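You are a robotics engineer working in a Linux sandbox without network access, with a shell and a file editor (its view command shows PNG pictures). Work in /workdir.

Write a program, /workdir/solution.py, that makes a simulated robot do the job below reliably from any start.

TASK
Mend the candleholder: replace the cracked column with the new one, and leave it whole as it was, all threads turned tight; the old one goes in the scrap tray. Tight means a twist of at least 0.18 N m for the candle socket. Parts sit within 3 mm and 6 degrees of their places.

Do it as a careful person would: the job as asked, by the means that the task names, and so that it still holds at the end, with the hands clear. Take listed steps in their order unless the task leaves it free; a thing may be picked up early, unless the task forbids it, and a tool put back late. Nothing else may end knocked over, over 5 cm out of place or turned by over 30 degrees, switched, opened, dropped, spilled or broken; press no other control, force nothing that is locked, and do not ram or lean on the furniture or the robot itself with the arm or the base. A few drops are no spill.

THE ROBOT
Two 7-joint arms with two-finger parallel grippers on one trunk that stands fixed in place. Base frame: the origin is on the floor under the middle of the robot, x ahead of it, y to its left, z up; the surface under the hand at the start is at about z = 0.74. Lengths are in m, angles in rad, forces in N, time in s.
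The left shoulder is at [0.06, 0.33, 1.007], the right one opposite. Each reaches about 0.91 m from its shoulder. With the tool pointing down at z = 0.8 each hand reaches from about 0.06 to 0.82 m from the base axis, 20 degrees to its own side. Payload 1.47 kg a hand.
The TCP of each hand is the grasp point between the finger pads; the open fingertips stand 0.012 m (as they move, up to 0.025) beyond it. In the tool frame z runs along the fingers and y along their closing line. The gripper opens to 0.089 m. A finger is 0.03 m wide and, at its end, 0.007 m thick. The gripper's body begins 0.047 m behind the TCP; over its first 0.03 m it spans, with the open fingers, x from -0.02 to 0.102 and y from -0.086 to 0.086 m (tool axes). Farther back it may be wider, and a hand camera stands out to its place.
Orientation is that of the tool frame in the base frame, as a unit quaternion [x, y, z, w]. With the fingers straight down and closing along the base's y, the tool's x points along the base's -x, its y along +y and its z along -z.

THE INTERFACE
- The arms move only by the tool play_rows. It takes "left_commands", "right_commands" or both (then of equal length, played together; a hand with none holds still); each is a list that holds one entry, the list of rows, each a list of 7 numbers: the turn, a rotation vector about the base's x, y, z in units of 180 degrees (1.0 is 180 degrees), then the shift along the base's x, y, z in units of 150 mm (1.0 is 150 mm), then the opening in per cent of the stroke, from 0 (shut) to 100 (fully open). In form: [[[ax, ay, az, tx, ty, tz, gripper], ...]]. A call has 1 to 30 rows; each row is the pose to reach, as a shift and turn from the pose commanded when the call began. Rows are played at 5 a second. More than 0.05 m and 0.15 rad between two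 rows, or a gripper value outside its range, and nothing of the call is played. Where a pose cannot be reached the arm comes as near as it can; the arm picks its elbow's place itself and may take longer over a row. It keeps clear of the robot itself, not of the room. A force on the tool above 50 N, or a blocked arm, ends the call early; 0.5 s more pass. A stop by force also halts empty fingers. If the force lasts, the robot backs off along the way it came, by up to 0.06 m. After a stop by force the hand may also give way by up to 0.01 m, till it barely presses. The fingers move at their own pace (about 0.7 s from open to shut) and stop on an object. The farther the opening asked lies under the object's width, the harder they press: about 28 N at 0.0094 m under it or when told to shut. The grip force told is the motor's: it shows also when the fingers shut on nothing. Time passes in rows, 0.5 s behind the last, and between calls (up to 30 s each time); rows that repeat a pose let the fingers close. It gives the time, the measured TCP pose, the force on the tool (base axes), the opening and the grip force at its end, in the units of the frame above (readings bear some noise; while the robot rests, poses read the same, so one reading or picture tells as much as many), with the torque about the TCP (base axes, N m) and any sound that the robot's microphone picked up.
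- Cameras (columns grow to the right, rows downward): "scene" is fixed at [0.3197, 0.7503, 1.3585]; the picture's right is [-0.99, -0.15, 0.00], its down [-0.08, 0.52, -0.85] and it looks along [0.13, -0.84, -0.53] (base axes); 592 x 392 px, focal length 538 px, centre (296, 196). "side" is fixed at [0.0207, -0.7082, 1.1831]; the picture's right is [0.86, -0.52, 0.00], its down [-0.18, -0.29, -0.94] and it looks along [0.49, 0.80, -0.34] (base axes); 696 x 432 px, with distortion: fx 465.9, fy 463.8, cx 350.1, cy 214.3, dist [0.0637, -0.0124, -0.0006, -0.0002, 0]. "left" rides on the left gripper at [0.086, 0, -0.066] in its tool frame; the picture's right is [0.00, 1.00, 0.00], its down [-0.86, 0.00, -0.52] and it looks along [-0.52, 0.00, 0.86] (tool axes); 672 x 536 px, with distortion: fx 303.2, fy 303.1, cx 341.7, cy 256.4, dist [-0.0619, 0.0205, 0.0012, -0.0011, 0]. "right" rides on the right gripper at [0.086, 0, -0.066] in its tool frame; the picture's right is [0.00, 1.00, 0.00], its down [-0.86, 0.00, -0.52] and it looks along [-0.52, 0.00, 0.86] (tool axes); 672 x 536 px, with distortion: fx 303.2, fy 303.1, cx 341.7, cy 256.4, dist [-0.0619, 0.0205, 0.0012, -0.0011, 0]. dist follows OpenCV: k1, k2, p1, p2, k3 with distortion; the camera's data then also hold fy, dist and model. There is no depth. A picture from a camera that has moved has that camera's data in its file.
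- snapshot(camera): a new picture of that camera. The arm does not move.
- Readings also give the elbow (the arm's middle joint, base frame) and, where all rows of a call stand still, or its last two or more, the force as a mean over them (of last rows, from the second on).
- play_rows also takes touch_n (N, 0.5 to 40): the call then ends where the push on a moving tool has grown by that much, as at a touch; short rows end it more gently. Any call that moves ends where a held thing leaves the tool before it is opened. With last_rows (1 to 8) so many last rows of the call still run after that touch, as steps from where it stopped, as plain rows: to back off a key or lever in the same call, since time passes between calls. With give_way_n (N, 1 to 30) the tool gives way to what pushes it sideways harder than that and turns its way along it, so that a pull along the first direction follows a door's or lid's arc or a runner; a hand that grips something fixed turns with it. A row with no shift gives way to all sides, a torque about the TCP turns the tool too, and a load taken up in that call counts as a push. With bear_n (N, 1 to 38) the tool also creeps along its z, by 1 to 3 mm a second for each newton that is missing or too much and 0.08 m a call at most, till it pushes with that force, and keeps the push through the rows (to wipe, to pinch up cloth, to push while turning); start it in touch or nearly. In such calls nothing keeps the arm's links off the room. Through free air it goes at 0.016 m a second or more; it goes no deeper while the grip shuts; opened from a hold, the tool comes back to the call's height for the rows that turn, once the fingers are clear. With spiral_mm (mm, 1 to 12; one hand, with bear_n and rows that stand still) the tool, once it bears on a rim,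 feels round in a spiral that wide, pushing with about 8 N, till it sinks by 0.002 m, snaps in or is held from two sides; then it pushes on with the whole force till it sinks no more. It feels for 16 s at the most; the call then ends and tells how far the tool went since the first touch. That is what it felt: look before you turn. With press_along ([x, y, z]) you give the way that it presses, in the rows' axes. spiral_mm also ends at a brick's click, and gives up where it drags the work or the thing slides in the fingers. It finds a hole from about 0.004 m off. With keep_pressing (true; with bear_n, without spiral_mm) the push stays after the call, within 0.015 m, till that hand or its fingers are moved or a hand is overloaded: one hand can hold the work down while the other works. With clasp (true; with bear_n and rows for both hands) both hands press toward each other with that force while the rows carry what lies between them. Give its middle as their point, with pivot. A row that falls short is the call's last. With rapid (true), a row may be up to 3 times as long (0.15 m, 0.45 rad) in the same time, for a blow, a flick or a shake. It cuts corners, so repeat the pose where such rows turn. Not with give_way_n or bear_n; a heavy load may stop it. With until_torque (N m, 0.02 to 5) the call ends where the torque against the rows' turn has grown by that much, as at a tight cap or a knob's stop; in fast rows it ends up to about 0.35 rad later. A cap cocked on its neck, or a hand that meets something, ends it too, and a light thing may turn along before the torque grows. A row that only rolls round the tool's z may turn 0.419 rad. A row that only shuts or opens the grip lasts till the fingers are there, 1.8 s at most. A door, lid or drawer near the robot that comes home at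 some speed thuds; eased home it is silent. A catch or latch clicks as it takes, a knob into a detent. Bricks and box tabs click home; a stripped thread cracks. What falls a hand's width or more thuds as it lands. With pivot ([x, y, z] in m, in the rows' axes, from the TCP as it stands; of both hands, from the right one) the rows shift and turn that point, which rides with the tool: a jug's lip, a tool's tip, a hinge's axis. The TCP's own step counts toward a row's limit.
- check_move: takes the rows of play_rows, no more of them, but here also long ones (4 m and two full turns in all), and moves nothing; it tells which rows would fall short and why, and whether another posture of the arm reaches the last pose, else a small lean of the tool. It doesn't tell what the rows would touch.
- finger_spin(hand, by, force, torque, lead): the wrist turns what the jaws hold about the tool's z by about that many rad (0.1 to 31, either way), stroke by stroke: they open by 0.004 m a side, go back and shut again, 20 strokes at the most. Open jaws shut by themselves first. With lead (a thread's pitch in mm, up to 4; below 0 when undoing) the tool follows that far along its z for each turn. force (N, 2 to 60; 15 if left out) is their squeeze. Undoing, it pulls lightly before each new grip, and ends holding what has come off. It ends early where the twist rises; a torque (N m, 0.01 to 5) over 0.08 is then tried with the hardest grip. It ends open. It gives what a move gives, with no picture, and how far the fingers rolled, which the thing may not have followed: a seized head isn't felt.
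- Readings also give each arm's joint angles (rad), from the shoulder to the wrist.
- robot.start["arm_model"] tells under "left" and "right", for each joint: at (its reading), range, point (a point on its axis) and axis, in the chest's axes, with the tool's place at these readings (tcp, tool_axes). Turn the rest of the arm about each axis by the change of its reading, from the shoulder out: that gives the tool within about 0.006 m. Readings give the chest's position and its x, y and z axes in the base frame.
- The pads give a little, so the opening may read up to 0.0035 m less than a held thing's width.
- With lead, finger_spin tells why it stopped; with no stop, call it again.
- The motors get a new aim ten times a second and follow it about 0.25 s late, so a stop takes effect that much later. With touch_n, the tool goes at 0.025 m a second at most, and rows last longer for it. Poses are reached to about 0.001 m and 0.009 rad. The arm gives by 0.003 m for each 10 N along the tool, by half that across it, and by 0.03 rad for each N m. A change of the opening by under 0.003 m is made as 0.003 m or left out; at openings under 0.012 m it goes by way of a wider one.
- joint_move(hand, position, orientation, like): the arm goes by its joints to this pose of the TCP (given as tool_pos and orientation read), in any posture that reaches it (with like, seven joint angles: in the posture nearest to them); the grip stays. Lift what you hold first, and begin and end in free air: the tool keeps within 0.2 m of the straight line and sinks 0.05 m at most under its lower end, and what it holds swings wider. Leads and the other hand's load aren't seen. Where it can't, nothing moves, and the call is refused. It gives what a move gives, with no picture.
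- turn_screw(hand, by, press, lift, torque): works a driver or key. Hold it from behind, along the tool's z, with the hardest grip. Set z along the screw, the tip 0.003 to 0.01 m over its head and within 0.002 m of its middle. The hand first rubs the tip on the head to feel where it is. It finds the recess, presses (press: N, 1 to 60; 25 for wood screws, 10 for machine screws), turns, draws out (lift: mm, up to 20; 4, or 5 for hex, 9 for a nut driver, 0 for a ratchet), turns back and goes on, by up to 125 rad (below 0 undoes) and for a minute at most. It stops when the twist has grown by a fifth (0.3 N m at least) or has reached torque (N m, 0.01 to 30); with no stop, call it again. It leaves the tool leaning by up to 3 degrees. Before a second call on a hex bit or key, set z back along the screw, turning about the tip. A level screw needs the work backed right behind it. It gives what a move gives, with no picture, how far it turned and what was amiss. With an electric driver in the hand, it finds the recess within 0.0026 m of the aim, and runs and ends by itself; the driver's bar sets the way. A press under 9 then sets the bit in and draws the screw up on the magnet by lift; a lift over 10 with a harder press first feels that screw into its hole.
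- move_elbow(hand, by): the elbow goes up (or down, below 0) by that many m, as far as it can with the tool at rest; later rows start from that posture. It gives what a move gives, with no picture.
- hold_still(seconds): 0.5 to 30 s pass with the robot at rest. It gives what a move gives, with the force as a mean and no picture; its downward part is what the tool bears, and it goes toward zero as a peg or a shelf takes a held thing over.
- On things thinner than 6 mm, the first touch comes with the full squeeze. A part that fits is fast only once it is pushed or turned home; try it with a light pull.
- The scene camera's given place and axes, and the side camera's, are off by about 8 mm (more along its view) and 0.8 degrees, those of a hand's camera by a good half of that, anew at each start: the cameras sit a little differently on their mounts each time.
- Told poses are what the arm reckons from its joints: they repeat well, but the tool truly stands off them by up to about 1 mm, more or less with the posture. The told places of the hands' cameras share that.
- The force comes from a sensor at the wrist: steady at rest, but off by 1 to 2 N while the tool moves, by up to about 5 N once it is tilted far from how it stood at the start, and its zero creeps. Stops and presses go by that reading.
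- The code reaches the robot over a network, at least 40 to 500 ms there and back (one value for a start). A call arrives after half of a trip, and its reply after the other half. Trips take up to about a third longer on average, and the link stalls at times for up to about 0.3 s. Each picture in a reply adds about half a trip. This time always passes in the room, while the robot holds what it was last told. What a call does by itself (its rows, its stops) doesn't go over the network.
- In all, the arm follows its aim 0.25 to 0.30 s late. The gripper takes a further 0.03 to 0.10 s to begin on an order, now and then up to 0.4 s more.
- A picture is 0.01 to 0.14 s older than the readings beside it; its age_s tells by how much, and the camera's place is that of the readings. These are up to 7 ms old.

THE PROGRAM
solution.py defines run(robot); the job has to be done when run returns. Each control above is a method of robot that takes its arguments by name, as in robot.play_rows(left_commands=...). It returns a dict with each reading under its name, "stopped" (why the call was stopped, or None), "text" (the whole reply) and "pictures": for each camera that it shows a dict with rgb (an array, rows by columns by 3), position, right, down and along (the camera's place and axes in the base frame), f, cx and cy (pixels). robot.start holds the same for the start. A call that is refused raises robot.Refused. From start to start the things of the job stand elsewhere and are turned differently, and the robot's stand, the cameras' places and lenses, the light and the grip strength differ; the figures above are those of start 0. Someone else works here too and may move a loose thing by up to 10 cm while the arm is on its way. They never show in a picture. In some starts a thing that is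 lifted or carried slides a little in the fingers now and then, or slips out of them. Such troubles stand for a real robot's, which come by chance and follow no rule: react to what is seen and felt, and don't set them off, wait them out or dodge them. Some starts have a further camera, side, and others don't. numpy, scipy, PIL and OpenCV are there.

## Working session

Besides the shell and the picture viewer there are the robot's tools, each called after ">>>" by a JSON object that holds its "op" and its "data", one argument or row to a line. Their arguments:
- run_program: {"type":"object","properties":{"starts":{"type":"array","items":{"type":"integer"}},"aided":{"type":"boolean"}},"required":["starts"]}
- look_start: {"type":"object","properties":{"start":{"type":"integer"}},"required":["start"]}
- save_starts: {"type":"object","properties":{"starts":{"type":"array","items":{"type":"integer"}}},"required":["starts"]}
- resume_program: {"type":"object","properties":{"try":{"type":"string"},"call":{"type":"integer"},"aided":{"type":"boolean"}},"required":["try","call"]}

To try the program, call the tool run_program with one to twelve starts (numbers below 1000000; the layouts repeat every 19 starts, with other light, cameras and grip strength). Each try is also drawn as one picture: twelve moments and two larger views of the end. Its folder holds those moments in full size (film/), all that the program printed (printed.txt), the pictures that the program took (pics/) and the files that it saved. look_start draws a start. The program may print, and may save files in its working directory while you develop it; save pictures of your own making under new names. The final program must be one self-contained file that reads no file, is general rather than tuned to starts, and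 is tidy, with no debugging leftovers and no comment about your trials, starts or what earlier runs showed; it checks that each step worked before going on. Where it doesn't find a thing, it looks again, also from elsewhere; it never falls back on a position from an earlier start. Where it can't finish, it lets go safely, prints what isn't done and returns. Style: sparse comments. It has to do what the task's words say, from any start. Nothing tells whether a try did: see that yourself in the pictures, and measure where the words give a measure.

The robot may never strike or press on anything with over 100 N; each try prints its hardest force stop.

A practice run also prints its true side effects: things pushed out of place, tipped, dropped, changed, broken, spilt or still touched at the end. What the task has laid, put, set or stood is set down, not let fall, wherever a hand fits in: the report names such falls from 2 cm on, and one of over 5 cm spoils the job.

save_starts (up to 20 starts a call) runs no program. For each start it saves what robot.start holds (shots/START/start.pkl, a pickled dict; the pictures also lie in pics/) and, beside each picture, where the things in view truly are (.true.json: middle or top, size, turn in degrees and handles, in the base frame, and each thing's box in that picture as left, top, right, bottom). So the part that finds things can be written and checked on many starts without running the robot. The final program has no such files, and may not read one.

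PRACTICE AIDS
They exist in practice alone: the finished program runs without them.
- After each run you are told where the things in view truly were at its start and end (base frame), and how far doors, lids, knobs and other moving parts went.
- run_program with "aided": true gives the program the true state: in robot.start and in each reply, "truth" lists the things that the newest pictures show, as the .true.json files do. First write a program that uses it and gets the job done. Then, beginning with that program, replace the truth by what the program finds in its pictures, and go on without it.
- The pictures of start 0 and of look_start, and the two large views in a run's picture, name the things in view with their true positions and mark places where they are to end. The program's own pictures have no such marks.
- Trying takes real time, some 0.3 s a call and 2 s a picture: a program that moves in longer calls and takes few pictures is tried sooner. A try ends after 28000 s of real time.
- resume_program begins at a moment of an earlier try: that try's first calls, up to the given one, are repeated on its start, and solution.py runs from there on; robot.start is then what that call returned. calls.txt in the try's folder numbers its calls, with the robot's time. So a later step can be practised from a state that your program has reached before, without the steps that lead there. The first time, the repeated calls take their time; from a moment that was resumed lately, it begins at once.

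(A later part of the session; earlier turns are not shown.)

View /workdir/v/s.jpg

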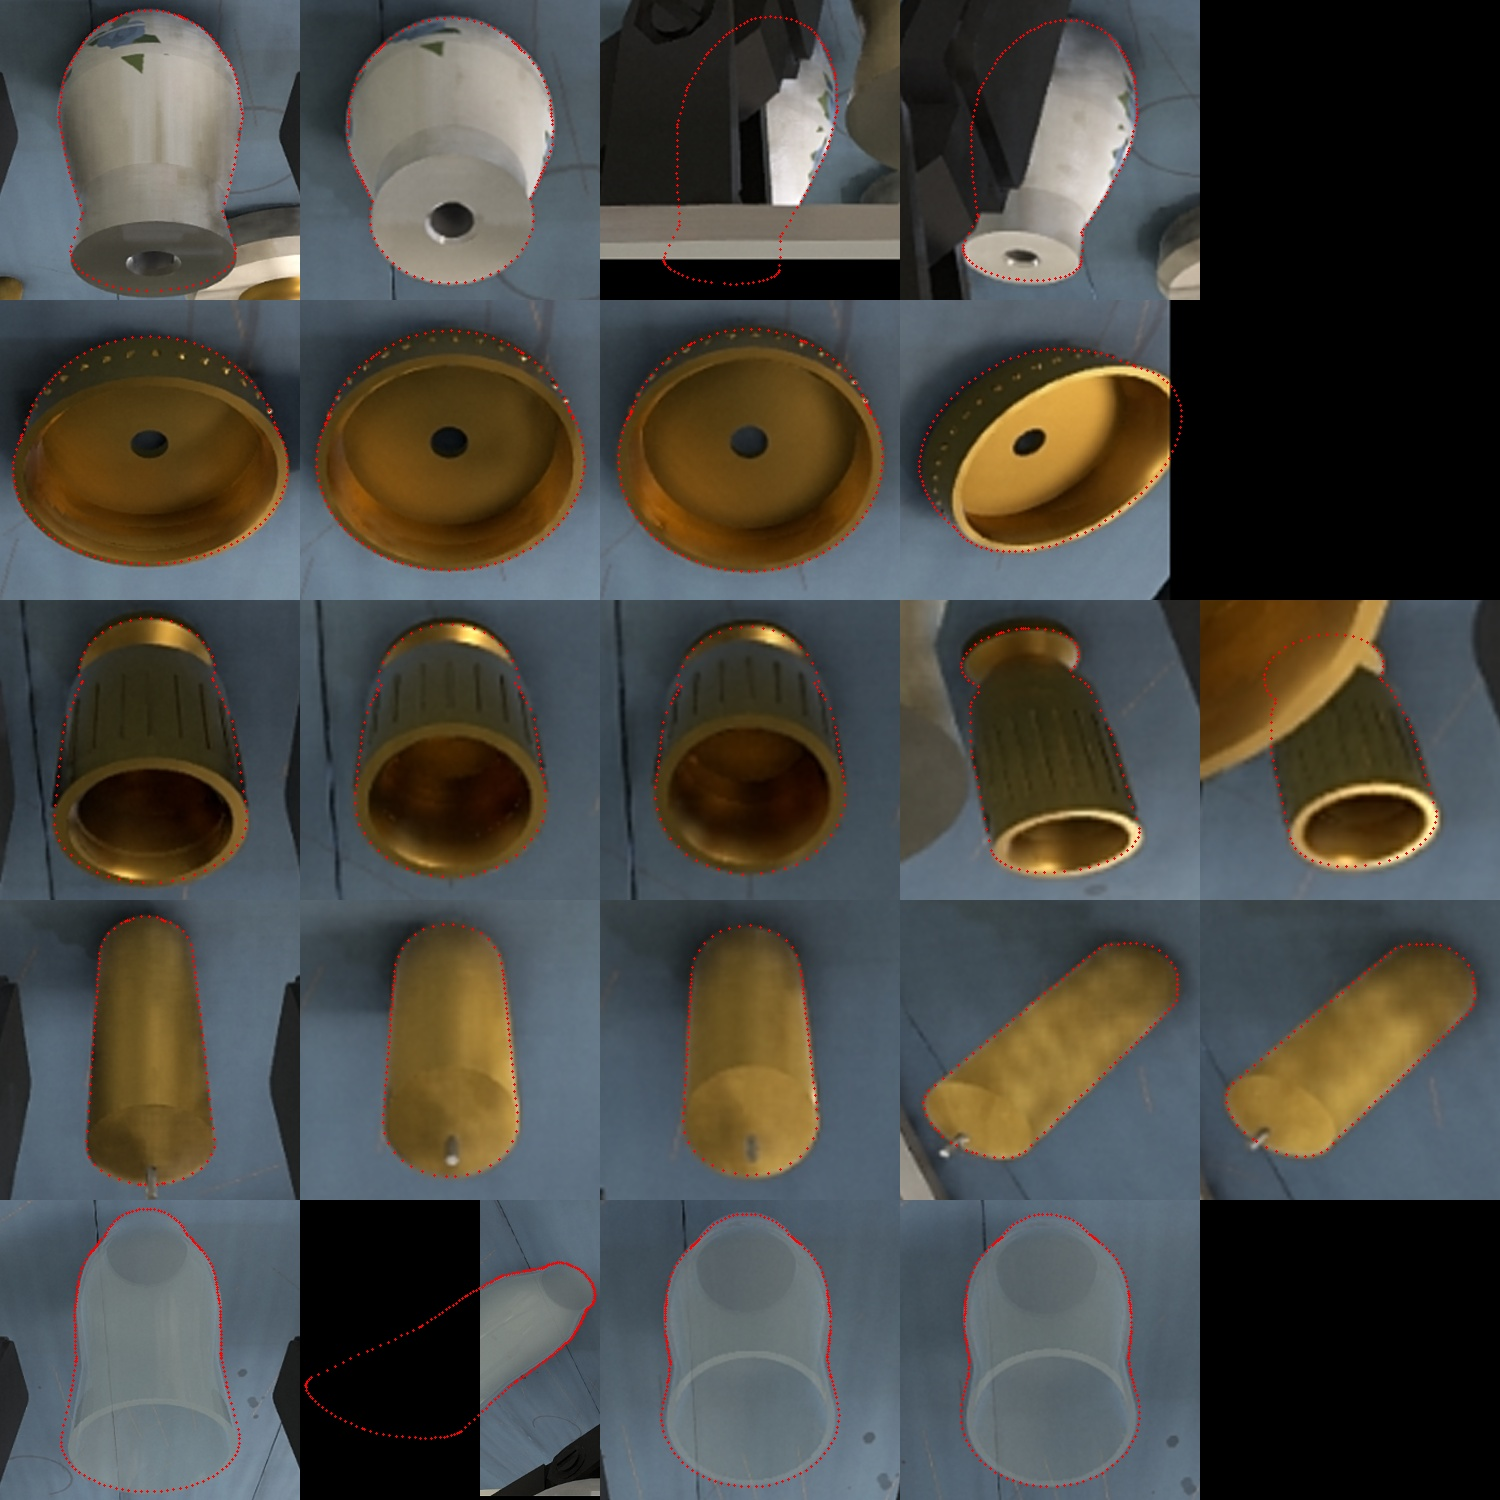

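```bash
cd /workdir && ls && cat lib0.py && cat e4.py
```

```text
cal.pkl
dev.py
e1.py
e2.py
e3.py
e4.py
lib0.py
mont.py
o1.txt
o2.txt
ov.py
pics
prof0.pkl
runs
sheet.py
shots
solution.py
src
start0
t1.py
t2.py
t3.py
t4.py
v
import numpy as np, cv2, pickle
from scipy.spatial.transform import Rotation as Rot
DOWN=Rot.from_quat([0,1,0,0])
def ori(yaw=0.,pitch=0.):
    # pitch>0: fingers lean toward the heading
    return Rot.from_euler('z',yaw)*Rot.from_euler('y',-pitch)*DOWN
class Arm:
    def __init__(s,B,h):
        s.B=B;s.h=h;s.grip=100.
    @property
    def p(s): return np.array(s.B.last[s.h+'_tool_pos'])
    @property
    def R(s): return Rot.from_quat(s.B.last[s.h+'_orientation'])
    @property
    def w(s): return s.B.last[s.h+'_gripper_width']
    def rows(s,rows,**k):
        return s.B.call('play_rows',**{s.h+'_commands':[rows]},**k)
    def go(s,p,R=None,step=0.04,astep=0.14,hold=0,**k):
        for _ in range(5):
            d=np.array(p)-s.p; rv=((R if R is not None else s.R)*s.R.inv()).as_rotvec() if R is not None else np.zeros(3)
            n=max(1,int(np.ceil(max(np.linalg.norm(d)/step,np.linalg.norm(rv)/astep))))
            m=min(n,30-hold)
            rows=[[*(rv*i/n/np.pi),*(d*i/n/.15),s.grip] for i in range(1,m+1)]
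            rows+=[rows[-1]]*hold
            r=s.rows([[float(x) for x in q] for q in rows],**k)
            if m==n or r['stopped']: return r
        return r
    def jaw(s,w,n=1):
        s.grip=float(np.clip(w/0.089*100,0,100))
        return s.rows([[0,0,0,0,0,0,s.grip]]*n)
class Bot:
    def __init__(s,robot):
        s.robot=robot;s.last=dict(robot.start);s.L=Arm(s,'left');s.R=Arm(s,'right');s.n=0;s.verbose=True
        for a in (s.L,s.R):
            if s.last[a.h+'_grip_force']>3: a.grip=0.
    def call(s,name,**k):
        r=getattr(s.robot,name)(**k); s.last.update(r)
        if s.verbose and name!='snapshot':
            h=k.get('hand') or ('left' if 'left_commands' in k else 'right' if 'right_commands' in k else 'left')
            ex=[l for l in r['text'].split('\n') if not l.startswith(('left_','right_','chest','t:')) and 'joints allow' not in l]
            print(name,h,'t',r.get('t'),'p',r.get(h+'_tool_pos'),'F',r.get(h+'_ft_force'),'T',r.get(h+'_ft_torque'),'w',r.get(h+'_gripper_width'),r.get(h+'_grip_force'),'el',r.get(h+'_elbow',[0])[-1],'j7',r.get(h+'_joint angles',[0])[-1],(r['stopped'] or '')[:40],[e for e in ex if e!=r['stopped']] or '')
        return r
    def snap(s,cam,tag=''):
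        r=s.call('snapshot',camera=cam); p=r['pictures'][cam]
        d=dict(p); d['truth']=r.get('truth'); d['read']={k:v for k,v in s.last.items() if k.startswith(('left_','right_'))}
        pickle.dump(d,open(f'snap_{s.n:02d}_{cam}_{tag}.pkl','wb')); s.n+=1
        return p
    def show(s,*names):
        r=s.call('snapshot',camera='scene')
        for t in r.get('truth',[]):
            if any(n in t['name'] for n in names): print('    T',t['name'],t.get('centre'),t.get('yaw'),t.get('tilt'),t.get('foot_top_z'))
    def truth(s,name):
        for t in s.last['truth']:
            if t['name']==name: return t
def lookpose(target,dist,yaw,pitch):
    R=ori(yaw,pitch); al=R.apply([-0.518,0,0.855]); c=np.array(target)-al*dist
    return c-R.apply([0.086,0,-0.066]),R
_f=open('log.txt','w')
import builtins
def print(*a): builtins.print(*a,file=_f,flush=True)
NAMES=dict(chim='glass chimney',cand='beeswax stub',sock='candle socket',gall='brass gallery',old='cracked column',new='new column',foot='marble foot',tray='scrap tray')
H=dict(chim=.12,cand=.06,sock=.04,gall=.017,old=.07,new=.07)
G=dict(chim=.103,cand=.052,sock=.043,gall=.0235,old=.039,new=.039)
W=dict(chim=.089,cand=.05,sock=.05,gall=.085,old=.085,new=.085)
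SEAT=dict(chim=.842,cand=.859,sock=.842,gall=.838,old=.768,new=.768)
TOP=dict(chim=.922,cand=.882,sock=.853,gall=.853,old=.853,new=.853)
class Bot2(Bot):
    T={};held=None;ref=None
    def call(s,name,**k):
        r=super().call(name,**k)
        for t in r.get('truth',[]):
            n=t['name']
            if 'centre' not in t: continue
            c=np.array(t['centre'])
            if s.held and n==NAMES[s.held]:
                rel=s.L.R.inv().apply(c-s.L.p)
                if s.ref is None or np.linalg.norm(rel-s.ref[0])>0.0018 or abs(t['tilt']-s.ref[1])>1:
                    print('   HELD',n,name,'t',s.last['t'],np.round(rel*1e3,1),'tilt',t['tilt'],'w',s.L.w,s.last['left_grip_force'],'z',s.L.p[2],(r['stopped'] or '')[:0]); s.ref=(rel,t['tilt'])
            elif n in s.T and np.linalg.norm(c-s.T[n]['centre'])>0.0025:
                print('   MOVED',n,name,'t',s.last['t'],s.T[n]['centre'],'->',t['centre'],t['yaw'],'tilt',t['tilt'],'hand',s.L.p)
            s.T[n]=t
        if r['stopped'] and 'as much as' not in r['stopped'] and 'torque grew' not in r['stopped']: print('   STOP',r['stopped'])
        ex=[l for l in r['text'].split('\n') if not l.startswith(('left_','right_','chest','t:','taken','stopped')) and 'joints allow' not in l]
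        if ex: print('   TEXT',s.last['t'],ex)
        return r
def run(robot):
    B=Bot2(robot);L=B.L;B.verbose=False;R=ori(np.pi/2)
    B.T={t['name']:t for t in robot.start['truth'] if 'centre' in t}
    xy=lambda k:np.array(B.T[NAMES[k]]['centre'][:2])
    zb=lambda k:B.T[NAMES[k]]['foot_top_z'][0]
    B.R.go([0.25,-0.42,1.15],ori(-0.5))
    L.go([0.36,0.2,1.13],ori(0.5),hold=1);B.snap('left','survey')
    L.go([0.36,-0.08,1.13],ori(0.0),hold=1);B.snap('left','survey')
    c=xy('foot')
    for yaw,pitch,d in [(0.6,0,.3),(1.6,-0.4,.3),(2.9,0,.25),(4.2,0.1,.3),(1.6,0.1,.28)]:
        p,Rr=lookpose([*c,0.80],d+.03,yaw,pitch-0.25)
        if p[2]<1.03: p[2]=1.03
        L.go(p,Rr,hold=1);B.snap('left','cal')
    L.go([*c,1.05],R)
    def fine(p):
        for i in range(3):
            L.go(p,R,hold=1)
            if np.linalg.norm(L.p-p)<0.0006: break
    def over(p,z):
        zt=max(z,0.99 if not B.held else min(1.04,0.885+G[B.held]+(0.055 if B.held=='chim' else 0)))
        if np.linalg.norm(L.p[:2]-p)>0.02:
            L.go([*L.p[:2],zt],R); L.go([*p,zt],R)
        L.go([*p,z],R,hold=1)
    def approach(k):
        L.grip=W[k]/.089*100
        for i in range(3):
            p=xy(k); over(p,zb(k)+H[k]+0.045); B.snap('left','hov_'+k)
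            if np.linalg.norm(xy(k)-p)>0.002: continue
            fine([*p,zb(k)+G[k]]); B.snap('left','at_'+k)
            if np.linalg.norm(xy(k)-p)<0.002: break
            L.go(L.p+[0,0,0.08])
        L.jaw(0,2); print('grip',k,L.w,B.last['left_grip_force'],B.last['left_ft_force'],B.last['t'])
        if k!='sock' or zb(k)<0.8: B.held=k;B.ref=None;L.jaw(0,1)
    def lift(k,z):
        B.held=k;B.ref=None
        L.go([*L.p[:2],z],R,step=.01,hold=1);B.snap('left','held_'+k)
    def setdown(k,p,z0):
        over(p,z0+G[k]+0.025);B.snap('left','pre_'+k)
        if L.w<0.01: raise RuntimeError('lost')
        L.go([*p,z0+G[k]-0.01],R,step=.004,touch_n=3);B.held=None
        L.jaw(min(W[k],L.w+.015),2); L.go(L.p+[0,0,0.06],R); B.snap('left','put_'+k)
    def turn(a,step=0.4,**k):
        n=int(np.ceil(abs(a)/step))
        return L.rows([[0,0,float(a*(i+1)/n/np.pi),0,0,0,L.grip] for i in range(n)],**k)
    def insert(k):
        for i in range(4):
            over(xy('foot'),TOP[k]+G[k]+0.012);B.snap('left','ins_'+k)
            if L.w<0.01: raise RuntimeError('lost')
            d=xy('foot')-xy(k); z=L.p[2]-zb(k)
            fine([*(L.p[:2]+d),TOP[k]+z+0.004]);B.snap('left','ins2_'+k)
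            zt=SEAT[k]+z+(0.005 if k=='sock' else 0)
            r=L.go([*L.p[:2],zt-0.004],step=.004,touch_n=7)
            print('insert',k,np.round(L.p[2]-zt,4),r['left_ft_force'])
            if L.p[2]-zt<0.003: return
    def release(k):
        B.held=None; L.jaw(min(W[k],L.w+.015),2); L.go([*L.p[:2],SEAT[k]+H[k]+0.045],R,hold=1); B.snap('left','done_'+k)
    cand=[np.array([x,y]) for x in np.arange(0.26,0.57,0.02) for y in np.arange(-0.1,0.7,0.02) if 0.24<np.hypot(x-.06,y-.33)<0.6]
    used=[]
    def spot():
        ok=[p for p in cand if np.linalg.norm(p-xy('foot'))>0.17 and np.linalg.norm(p-xy('new'))>0.15 and np.linalg.norm(p-xy('tray'))>0.19 and all(np.linalg.norm(p-u)>0.14 for u in used)]
        p=min(ok,key=lambda p:np.linalg.norm(p-xy('foot')));used.append(p);return p
    try:
        for k in ('chim','cand'):
            approach(k);lift(k,TOP[k]+G[k]+0.015);setdown(k,spot(),0.74)
        approach('sock'); L.jaw(0.042,2); c=xy('sock'); turn(-0.9); tot=0
        for i,a in enumerate([0.8,3.7,4.5,4.5,4.5,4.5,4.2]):
            if i!=1: L.jaw(0,2)
            r=turn(a,0.1 if i==0 else 0.35,bear_n=12 if i==0 else 2); tot+=a
            print('undo',i,r['left_ft_torque'],r['left_ft_force'],L.p,B.T['marble foot']['yaw'],B.T['candle socket']['yaw'],zb('sock'))
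            if i not in(0,6):
                L.jaw(0.042,2); turn(-4.5); L.go([*c,0.885+tot*0.00125/6.28])
        B.held='sock';B.ref=None
        r=L.go(L.p+[0,0,0.01],step=.002,touch_n=3); print('pull',r['left_ft_force'],r['stopped'])
        L.go(L.p+[0,0,0.01]); turn(-3.3)
        lift('sock',0.91);setdown('sock',spot(),0.74)
        approach('gall');lift('gall',0.895);setdown('gall',spot(),0.74)
        approach('old');lift('old',0.91)
        t=xy('tray'); t=t+0.015*np.array([-.5,.85]); setdown('old',t,0.744)
        for k in ('new','gall'):
            approach(k);lift(k,0.74+G[k]+0.03);insert(k);release(k)
        k='sock';approach(k);lift(k,0.74+G[k]+0.03);insert(k);c=L.p[:2];tot=0.9;B.held=None
        turn(-0.9,bear_n=4)
        for i in range(8):
            L.jaw(0.042,2);turn(4.5);L.go([*c,0.89-tot*0.00125/6.28]);L.jaw(0,2)
            r=turn(-4.5,0.25,bear_n=10,until_torque=0.15);tot+=4.5
            print('do',i,r['left_ft_torque'],r['left_ft_force'],L.p,B.T['marble foot']['yaw'],B.T['candle socket']['yaw'],zb('sock'))
            if r['stopped']:break
        for i in range(10):
            if B.last['left_ft_torque'][2]>0.36:break
            r=turn(-0.08,0.04,bear_n=8,keep_pressing=True);print('tight',r['left_ft_torque'][2],r['left_ft_force'],L.p[2],L.w,B.last['left_joint angles'][6],B.T['marble foot']['yaw'],B.T['candle socket']['yaw'])
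        L.jaw(0.042,2);L.go(L.p+[0,0,0.05]); turn(-1.2-B.last['left_joint angles'][6]);B.snap('left','done_sock')
        for k in ('cand','chim'):
            approach(k);lift(k,0.74+G[k]+0.03);insert(k);release(k)
    except RuntimeError as e:
        print('FAILED',e); L.go(L.p+[0,0,0.1]); B.snap('left','lost'); B.show('')
```

```bash
cd /workdir && cat src/a_vis.py && cat dev.py && cat t2.py && cat t4.py && cat sheet.py && ls runs
```

```text
class View:
    """A hand camera's picture, with the camera's place corrected by the mount's measured error."""

    def __init__(self, picture, mount, opening):
        self.rgb = np.asarray(picture['rgb'], np.float32)
        self.size = np.array(self.rgb.shape[1::-1])
        told = np.column_stack([picture[k] for k in ('right', 'down', 'along')])
        self.told = np.array(picture['position'], float), Rot.from_matrix(told).as_matrix()
        self.focal = np.array([picture['f'], picture.get('fy', picture['f'])], float)
        self.centre = np.array([picture['cx'], picture['cy']], float)
        self.dist = np.array(picture.get('dist', np.zeros(5)), float)
        self.opening = opening
        self.set_mount(mount)
        self.measure_colours()

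    def set_mount(self, mount):
        place, axes = self.told
        self.eye = place + axes @ mount[:3]
        self.axes = axes @ Rot.from_rotvec(mount[3:]).as_matrix()

    def measure_colours(self):
        soft = cv2.GaussianBlur(self.rgb, (0, 0), 0.7)
        red, green, blue = cv2.split(soft)
        ratio = (red + 4) / (blue + 4)
        bluish = (blue > 45) & (blue > 0.9 * green) & (ratio < 0.9)
        if bluish.sum() < 500:
            bluish = ratio <= np.percentile(ratio, 5)
        k, level = np.median(ratio[bluish]), np.median(blue[bluish])
        # warm is zero on the table in light and shade alike; tint is zero there and one on white
        self.warm = (red - k * blue) / level / (1 - k)
        self.tint = (ratio - k) / (1 - k)
        self.light = (red + green + blue) / 3 / level
        self.redness = (red - green) / (red + green + 8)

    def project(self, points):
        c = (points - self.eye) @ self.axes
        n = c[..., :2] / np.maximum(c[..., 2:], 0.25 * np.hypot(c[..., :1], c[..., 1:2]) + 1e-6)
        x, y = n[..., 0], n[..., 1]
        k1, k2, p1, p2, k3 = self.dist
        r2 = np.minimum(x * x + y * y, 3.0)
        radial = 1 + r2 * (k1 + r2 * (k2 + r2 * k3))
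        u = x * radial + 2 * p1 * x * y + p2 * (r2 + 2 * x * x)
        v = y * radial + p1 * (r2 + 2 * y * y) + 2 * p2 * x * y
        return np.stack([u, v], -1) * self.focal + self.centre

    def inside(self, px, margin=3):
        return np.all((px >= margin) & (px < self.size - 1 - margin), -1)


def sample(image, px):
    flat = px.reshape(-1, 2)
    return ndimage.map_coordinates(image, [flat[:, 1], flat[:, 0]], order=1, mode='nearest').reshape(px.shape[:-1])


def unit(v):
    return v / np.maximum(np.linalg.norm(v, axis=-1, keepdims=True), 1e-12)


def pierces(profile, base, axis, eye, points, start, stop, grow):
    """Whether the line of sight through each point passes through the turned solid."""
    t = np.arange(start, stop, 0.002)
    q = points[:, None] + unit(eye - points)[:, None] * t[:, None] - base
    z = q @ axis
    radius = np.sqrt(np.maximum((q * q).sum(-1) - z * z, 0))
    within = (z > profile[0, 1] - grow) & (z < profile[-1, 1] + grow)
    return np.any(within & (radius < np.interp(z, profile[:, 1], profile[:, 0]) + grow), 1)


def sight_frame(base, axis, eye):
    rel = eye - base
    height = rel @ axis
    out = rel - height * axis + 1e-7 * np.cross(axis, [0.6, 0.7, 0.4])
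    return height, np.linalg.norm(out), np.array([unit(out), np.cross(axis, unit(out)), axis])


def outline(profile, base, axis, eye, step=0.002):
    """Points on the silhouette of a turned solid, with its direction there."""
    height, far, frame = sight_frame(base, axis, eye)
    r, z = np.vstack([[0, profile[0, 1]], profile, [0, profile[-1, 1]]]).T
    dr, dz = np.diff(r), np.diff(z)
    cos = (r[:-1] * dz + dr * (height - z[:-1])) / (far * np.maximum(dz, 1e-9))
    angle = np.arccos(np.clip(cos, -1, 1))
    path = np.column_stack([np.repeat(r, 2)[1:-1], np.repeat(z, 2)[1:-1], np.repeat(angle, 2)])
    d = np.diff(path, axis=0)
    length = np.sqrt(d[:, 0] ** 2 + d[:, 1] ** 2 + (path[1:, 0] * d[:, 2]) ** 2)
    length[::2] *= np.abs(cos) < 1
    run = np.r_[0, np.cumsum(length + 1e-12)]
    s = np.arange(step / 2, run[-1], step)
    ends = []
    for at in (s, s + 1e-6):
        pr, pz, pa = (np.interp(at, run, column) for column in path.T)
        half = np.column_stack([pr * np.cos(pa), pr * np.sin(pa), pz])
        ends.append(np.vstack([half, half * [1, -1, 1]]) @ frame + base)
    tangent = unit(ends[1] - ends[0]) * np.repeat([1, -1], len(s))[:, None]
    keep = ~pierces(profile, base, axis, eye, ends[0], -0.08, 0.08, -0.00015)
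    return ends[0][keep], tangent[keep]


def ring(radius, z, base, axis, eye, step=0.002):
    """Points on a circle round the axis, running the same way as an outline."""
    height, _, frame = sight_frame(base, axis, eye)
    a = np.linspace(0, 2 * np.pi, max(16, int(2 * np.pi * radius / step)), endpoint=False)
    points = np.column_stack([radius * np.cos(a), radius * np.sin(a), np.full(len(a), z)])
    tangent = np.column_stack([-np.sin(a), np.cos(a), 0 * a]) * np.sign(height - z)
    return points @ frame + base, tangent @ frame


def in_picture(view, points, tangent):
    """Pixels of contour points and the outward normals there."""
    px = view.project(points)
    along = unit(view.project(points + 1e-4 * tangent) - px)
    return px, along[..., ::-1] * [-1, 1]


def find_edges(image, px, normal, reach):
    """Where the image falls off most steeply along each normal, and by how much."""
    t = np.arange(-reach - 2, reach + 2.01, 0.5)
    line = px[:, None] + normal[:, None] * t[:, None]
    side = normal[:, None, ::-1] * [-1, 1]
    values = sum(sample(image, line + side * s) for s in (-1.2, 0, 1.2)) / 3
    fall = values[:, :-4] - values[:, 4:]
    t = t[2:-2]
    best = 1 + np.argmax((fall * np.exp(-0.5 * (t / reach) ** 2))[:, 1:-1], 1)
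    a, b, c = (fall[np.arange(len(px)), best + k] for k in (-1, 0, 1))
    shift = np.clip(0.5 * (a - c) / np.minimum(a - 2 * b + c, -1e-6), -1, 1)
    return t[best] + 0.5 * shift, b
import numpy as np, cv2, pickle, glob, sys
from scipy import ndimage
from scipy.optimize import least_squares
from scipy.spatial.transform import Rotation as Rot
np.set_printoptions(precision=2,suppress=True,linewidth=200)
exec(open('src/a_vis.py').read())
UP=np.array([0,0,1.])
NAMES=dict(chim='glass chimney',cand='beeswax stub',sock='candle socket',gall='brass gallery',old='cracked column',new='new column',foot='marble foot',tray='scrap tray')
def load(run):
    out=[]
    for f in sorted(glob.glob(run+'/snap_*.pkl')):
        d=pickle.load(open(f,'rb')); v=View(d,np.zeros(6),d['read']['left_gripper_width']); v.tag=f.split('left_')[1][:-4]
        v.T={t['name']:t for t in d['truth']}; v.read=d['read']; out.append(v)
    return out
def tbase(v,k):
    t=v.T[NAMES[k]]; z=t['foot_top_z'][0]
    return np.array([*t['centre'][:2],z])
RUNS=['runs/010_start%d'%i for i in (1,2,3)]+['runs/011_start%d'%i for i in range(4,10)]
STACK=np.array([[.026,.02],[.028,.06],[.02,.095],[.031,.098],[.031,.115],[.033,.15],[.027,.2],[.027,.223]])
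def tool(v):
    return np.array(v.read['left_tool_pos']),Rot.from_quat(v.read['left_orientation'])
def ext(w): return .012+np.sqrt(.055**2-(.0355-(.089-w)/2)**2)-.042
def handmask(v,grow=0.002):
    p,R=tool(v); m=np.zeros(v.rgb.shape[:2],np.uint8); w=v.opening/2; e=ext(v.opening)
    for s in(-1,1):
      for (y0,y1,z0,z1) in [(w,w+.008,e,e-.06),(w,w+.018,e-.015,e-.06),(w+.002,w+.04,e-.04,-.08)]:
        P=np.array([[x,s*y,z] for x in(-.016-grow,.016+grow) for y in(y0-grow,y1+grow) for z in(z0+grow,z1)])
        cv2.fillConvexPoly(m,cv2.convexHull(v.project(R.apply(P)+p).astype(np.int32)),1)
    m[485:]=1
    return m
from dev import *
def calib(V,sel,free_rz,verbose=False,rz=(.056,.757)):
    vs=[v for v in V if sel(v)]
    x=np.r_[np.zeros(6),tbase(vs[0],'foot')[:2],rz]
    for reach in (14,8,4,2,2):
        obs=[]
        for v in vs:
            v.set_mount(x[:6]); b=np.array([*x[6:8],.74])
            P,T=ring(x[8],x[9]-.74,b,UP,v.eye)
            px,n=in_picture(v,P,T)
            ok=~pierces(STACK,b,UP,v.eye,P,0,.25,.002)&v.inside(px)&(sample(handmask(v),px)==0)
            o,s=find_edges(v.warm,px,n,reach); ok&=s>0.15
            obs.append((v,unit((P-b)*[1,1,0])[ok],(px+n*o[:,None])[ok],n[ok]))
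        def res(x,per=False):
            out=[]
            for v,u,t,n in obs:
                v.set_mount(x[:6]); out.append(((v.project(np.array([*x[6:8],x[9]])+u*x[8])-t)*n).sum(1))
            if per: return out
            return np.concatenate(out+[x[:3]/.02,x[3:6]/.03,(x[8:]-rz)/(0.01 if free_rz else 1e-6)])
        x=least_squares(res,x,loss='soft_l1',f_scale=.3,x_scale=1e-3).x
    r=res(x,True)
    return x,[round(float(np.median(abs(a))),2) for a in r]
if __name__=='__main__':
  out={}
  for r in RUNS:
    V=load(r); t0=tbase(V[2],'foot')
    x,e=calib(V[:34],lambda v:v.tag in('cal','hov_chim','at_chim','hov_cand','at_cand','hov_sock'),True)
    print(r[-6:],x[:3]*1e3,np.degrees(x[3:6]),(x[6:8]-t0[:2])*1e3,x[8:]*1e3,e)
    out[r]=x
  pickle.dump(out,open('cal.pkl','wb'))
from dev import *
from scipy.spatial import cKDTree
CAL=pickle.load(open('cal.pkl','rb'));PROF=pickle.load(open('prof0.pkl','rb'))
k=sys.argv[1]; prof=np.array(PROF[k] if len(sys.argv)<3 else eval(sys.argv[2]),float)/1e3
items=[]
for r in [RUNS[i] for i in (1,4,7,8)]:
    V=load(r); grp=[]
    for v in V:
        v.set_mount(CAL[r][:6])
        if NAMES[k] not in v.T: continue
        b=tbase(v,k)
        if abs(b[2]-.74)>.0005 or v.read['left_grip_force']>5 and v.tag.endswith(k): continue
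        d=np.linalg.norm(b-v.eye); px=v.project(b+[0,0,prof[-1,1]/2])
        if v.inside(px,40) and d<(.33 if k!='chim' else .42): grp.append((d,v,b))
    b0=grp[-1][2]; grp=[g for g in grp if np.linalg.norm(g[2]-b0)<.0015]
    grp.sort(key=lambda g:g[0]); grp=grp[:7]
    items.append([[g[1] for g in grp],b0.copy()])
print([len(i[0]) for i in items])
x=np.r_[prof.ravel(),np.concatenate([i[1][:2] for i in items])];n=prof.size;x0=x.copy()
def P_(x):
    p=x[:n].reshape(-1,2).copy();p[0,1]=0;p[-1,1]=prof[-1,1];return p
for reach in (8,5,3,2,2):
    obs=[]
    for j,(vs,b) in enumerate(items):
        b=np.array([*x[n+2*j:n+2*j+2],.74])
        for v in vs:
            P,T=outline(P_(x),b,UP,v.eye,.0015);px,nn=in_picture(v,P,T)
            o,s=find_edges(v.warm,px,nn,reach); q=px+nn*o[:,None]
            ok=v.inside(px)&(sample(handmask(v),px)==0)&(s>(.12 if k=='chim' else .25))&(sample(v.tint,q+4*nn)<.3)
            if ok.sum()>10: obs.append((j,v,q[ok]))
    def res(x):
        out=[]
        for j,v,q in obs:
            P,T=outline(P_(x),np.array([*x[n+2*j:n+2*j+2],.74]),UP,v.eye,.001);px,nn=in_picture(v,P,T)
            i=cKDTree(px).query(q)[1]; out.append(((q-px[i])*nn[i]).sum(1))
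        return np.concatenate(out+[(x-x0)[:n]/.003])
    for it in range(2):
        r=res(x);J=np.array([(res(x+1e-4*e)-r)/1e-4 for e in np.eye(len(x))]).T
        w=1/np.sqrt(1+(r/(.25*reach))**2); w[-n:]=1
        x=x-np.linalg.lstsq(J*w[:,None],r*w,rcond=None)[0]
    print(reach,np.median(abs(r)),np.percentile(abs(r),90))
print(k,[tuple(a) for a in np.round(P_(x)*1e3,1).tolist()],(x-x0)[n:]*1e3)
ims=[]
for j,v,q in [o for o in obs if o[0]==1][:6]:
    P,T=outline(P_(x),np.array([*x[n+2*j:n+2*j+2],.74]),UP,v.eye,.002);px,nn=in_picture(v,P,T)
    c=(px.max(0)+px.min(0))/2;s=300/(np.ptp(px,axis=0).max()+16)
    M=np.array([[s,0,150-s*c[0]],[0,s,150-s*c[1]]]);im=cv2.warpAffine(v.rgb[:,:,::-1].astype(np.uint8),M,(300,300),flags=cv2.INTER_CUBIC)
    for p in px: cv2.circle(im,tuple(np.round((p-c)*s+150).astype(int).tolist()),1,(0,0,255),-1)
    ims.append(im)
cv2.imwrite(f'v/p_{k}.png',np.hstack(ims+[ims[0]*0]*(6-len(ims))))
import sys,glob,pickle,cv2,numpy as np
# sheet.py rundir out [i0 i1] [crop x0 y0 x1 y1] [scale] [cols]
d=sys.argv[1]; fs=sorted(glob.glob(d+'/snap_*.pkl'))
ids=eval(sys.argv[2]) if len(sys.argv)>2 else range(len(fs))
crop=eval(sys.argv[3]) if len(sys.argv)>3 else (0,0,672,536)
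sc=float(sys.argv[4]) if len(sys.argv)>4 else 1
cols=int(sys.argv[5]) if len(sys.argv)>5 else 4
ims=[]
for i in ids:
    im=pickle.load(open(fs[i],'rb'))['rgb'][crop[1]:crop[3],crop[0]:crop[2],::-1]
    im=cv2.resize(im,None,fx=sc,fy=sc,interpolation=cv2.INTER_CUBIC if sc>1 else cv2.INTER_AREA)
    cv2.putText(im,fs[i].split('snap_')[1][:-4],(3,15),0,.5,(0,255,0),1); ims.append(im)
while len(ims)%cols: ims.append(ims[0]*0)
cv2.imwrite('v/s.jpg',np.vstack([np.hstack(ims[i:i+cols]) for i in range(0,len(ims),cols)]),[1,92])
002_start0
003_start0
004_start0
005_start0
006_start0
007_start0
008_start0
009_start0
010_start1
010_start2
010_start3
011_start4
011_start5
011_start6
011_start7
011_start8
011_start9
```

```bash
cd /workdir && python sheet.py runs/011_start5 "[0,1,2,3,4,5,6,7,8,9,10,11]" "(0,0,672,536)" 0.7 4
```

```text
(no output)
```

View /workdir/v/s.jpg

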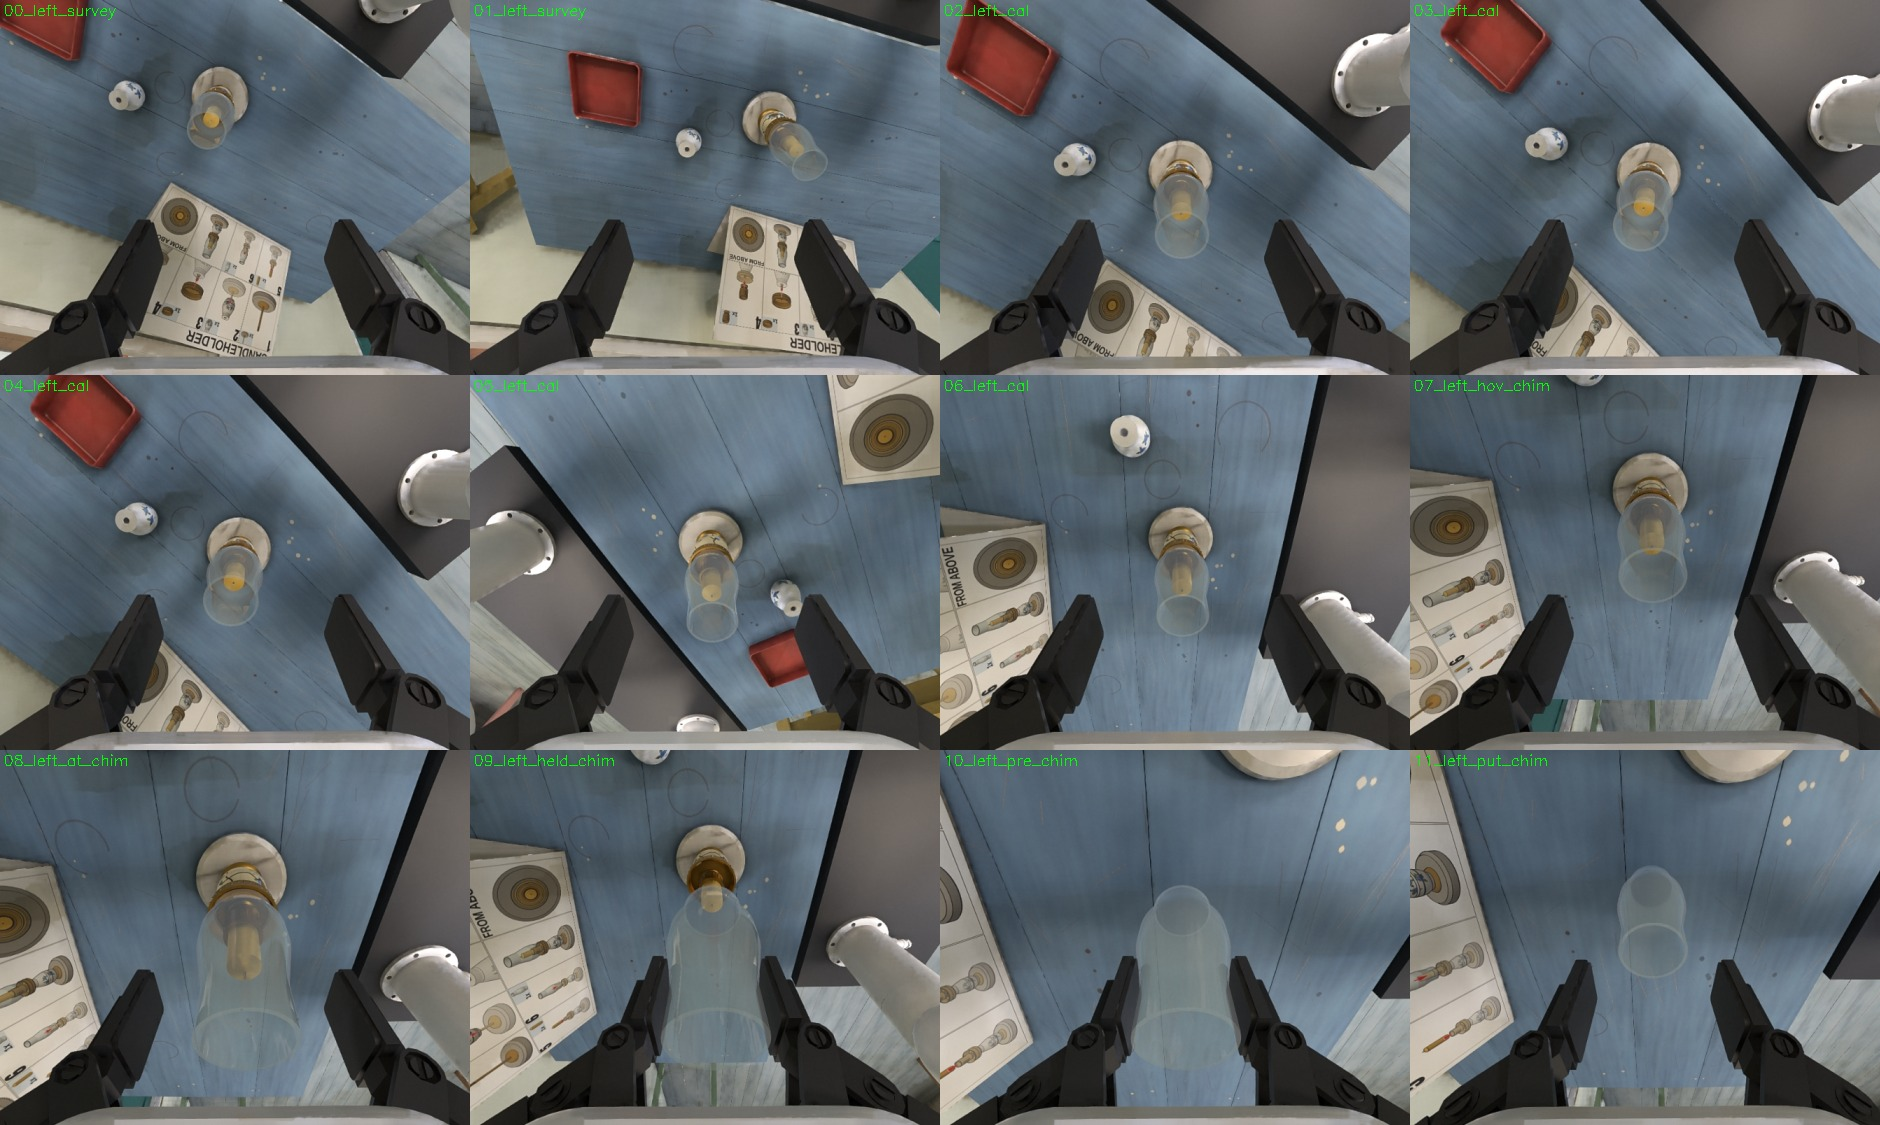

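View /workdir/start0/pics/000_scene.png

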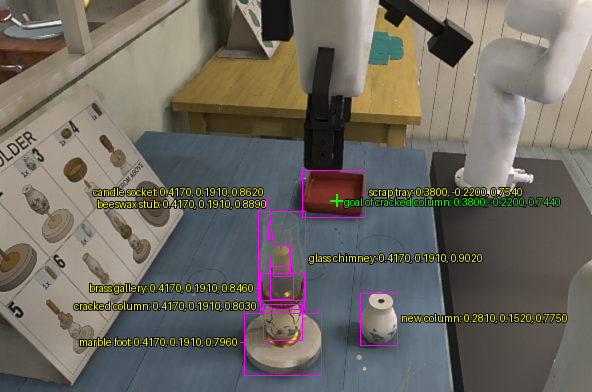

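```bash
cd /workdir && python sheet.py runs/011_start5 "range(12,37)" "(136,0,536,450)" 0.7 7 && cp v/s.jpg v/s1.jpg && python sheet.py runs/011_start5 "range(37,66)" "(136,0,536,450)" 0.65 8; ls runs/011_start5 | head -100 | tr '\n' ' '
```

```text
calls.txt film film.png log.txt pics printed.txt snap_00_left_survey.pkl snap_01_left_survey.pkl snap_02_left_cal.pkl snap_03_left_cal.pkl snap_04_left_cal.pkl snap_05_left_cal.pkl snap_06_left_cal.pkl snap_07_left_hov_chim.pkl snap_08_left_at_chim.pkl snap_09_left_held_chim.pkl snap_10_left_pre_chim.pkl snap_11_left_put_chim.pkl snap_12_left_hov_cand.pkl snap_13_left_at_cand.pkl snap_14_left_held_cand.pkl snap_15_left_pre_cand.pkl snap_16_left_put_cand.pkl snap_17_left_hov_sock.pkl snap_18_left_at_sock.pkl snap_19_left_held_sock.pkl snap_20_left_pre_sock.pkl snap_21_left_put_sock.pkl snap_22_left_hov_gall.pkl snap_23_left_at_gall.pkl snap_24_left_held_gall.pkl snap_25_left_pre_gall.pkl snap_26_left_put_gall.pkl snap_27_left_hov_old.pkl snap_28_left_at_old.pkl snap_29_left_held_old.pkl snap_30_left_pre_old.pkl snap_31_left_put_old.pkl snap_32_left_hov_new.pkl snap_33_left_at_new.pkl snap_34_left_held_new.pkl snap_35_left_ins_new.pkl snap_36_left_ins2_new.pkl snap_37_left_done_new.pkl snap_38_left_hov_gall.pkl snap_39_left_at_gall.pkl snap_40_left_held_gall.pkl snap_41_left_ins_gall.pkl snap_42_left_ins2_gall.pkl snap_43_left_done_gall.pkl snap_44_left_hov_sock.pkl snap_45_left_at_sock.pkl snap_46_left_held_sock.pkl snap_47_left_ins_sock.pkl snap_48_left_ins2_sock.pkl snap_49_left_done_sock.pkl snap_50_left_hov_cand.pkl snap_51_left_at_cand.pkl snap_52_left_held_cand.pkl snap_53_left_ins_cand.pkl snap_54_left_ins2_cand.pkl snap_55_left_done_cand.pkl snap_56_left_hov_chim.pkl snap_57_left_at_chim.pkl snap_58_left_held_chim.pkl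 snap_59_left_ins_chim.pkl snap_60_left_ins2_chim.pkl snap_61_left_done_chim.pkl solution.py Traceback (most recent call last):
  File "/workdir/sheet.py", line 10, in <module>
    im=pickle.load(open(fs[i],'rb'))['rgb'][crop[1]:crop[3],crop[0]:crop[2],::-1]
                        ~~^^^
IndexError: list index out of range
```

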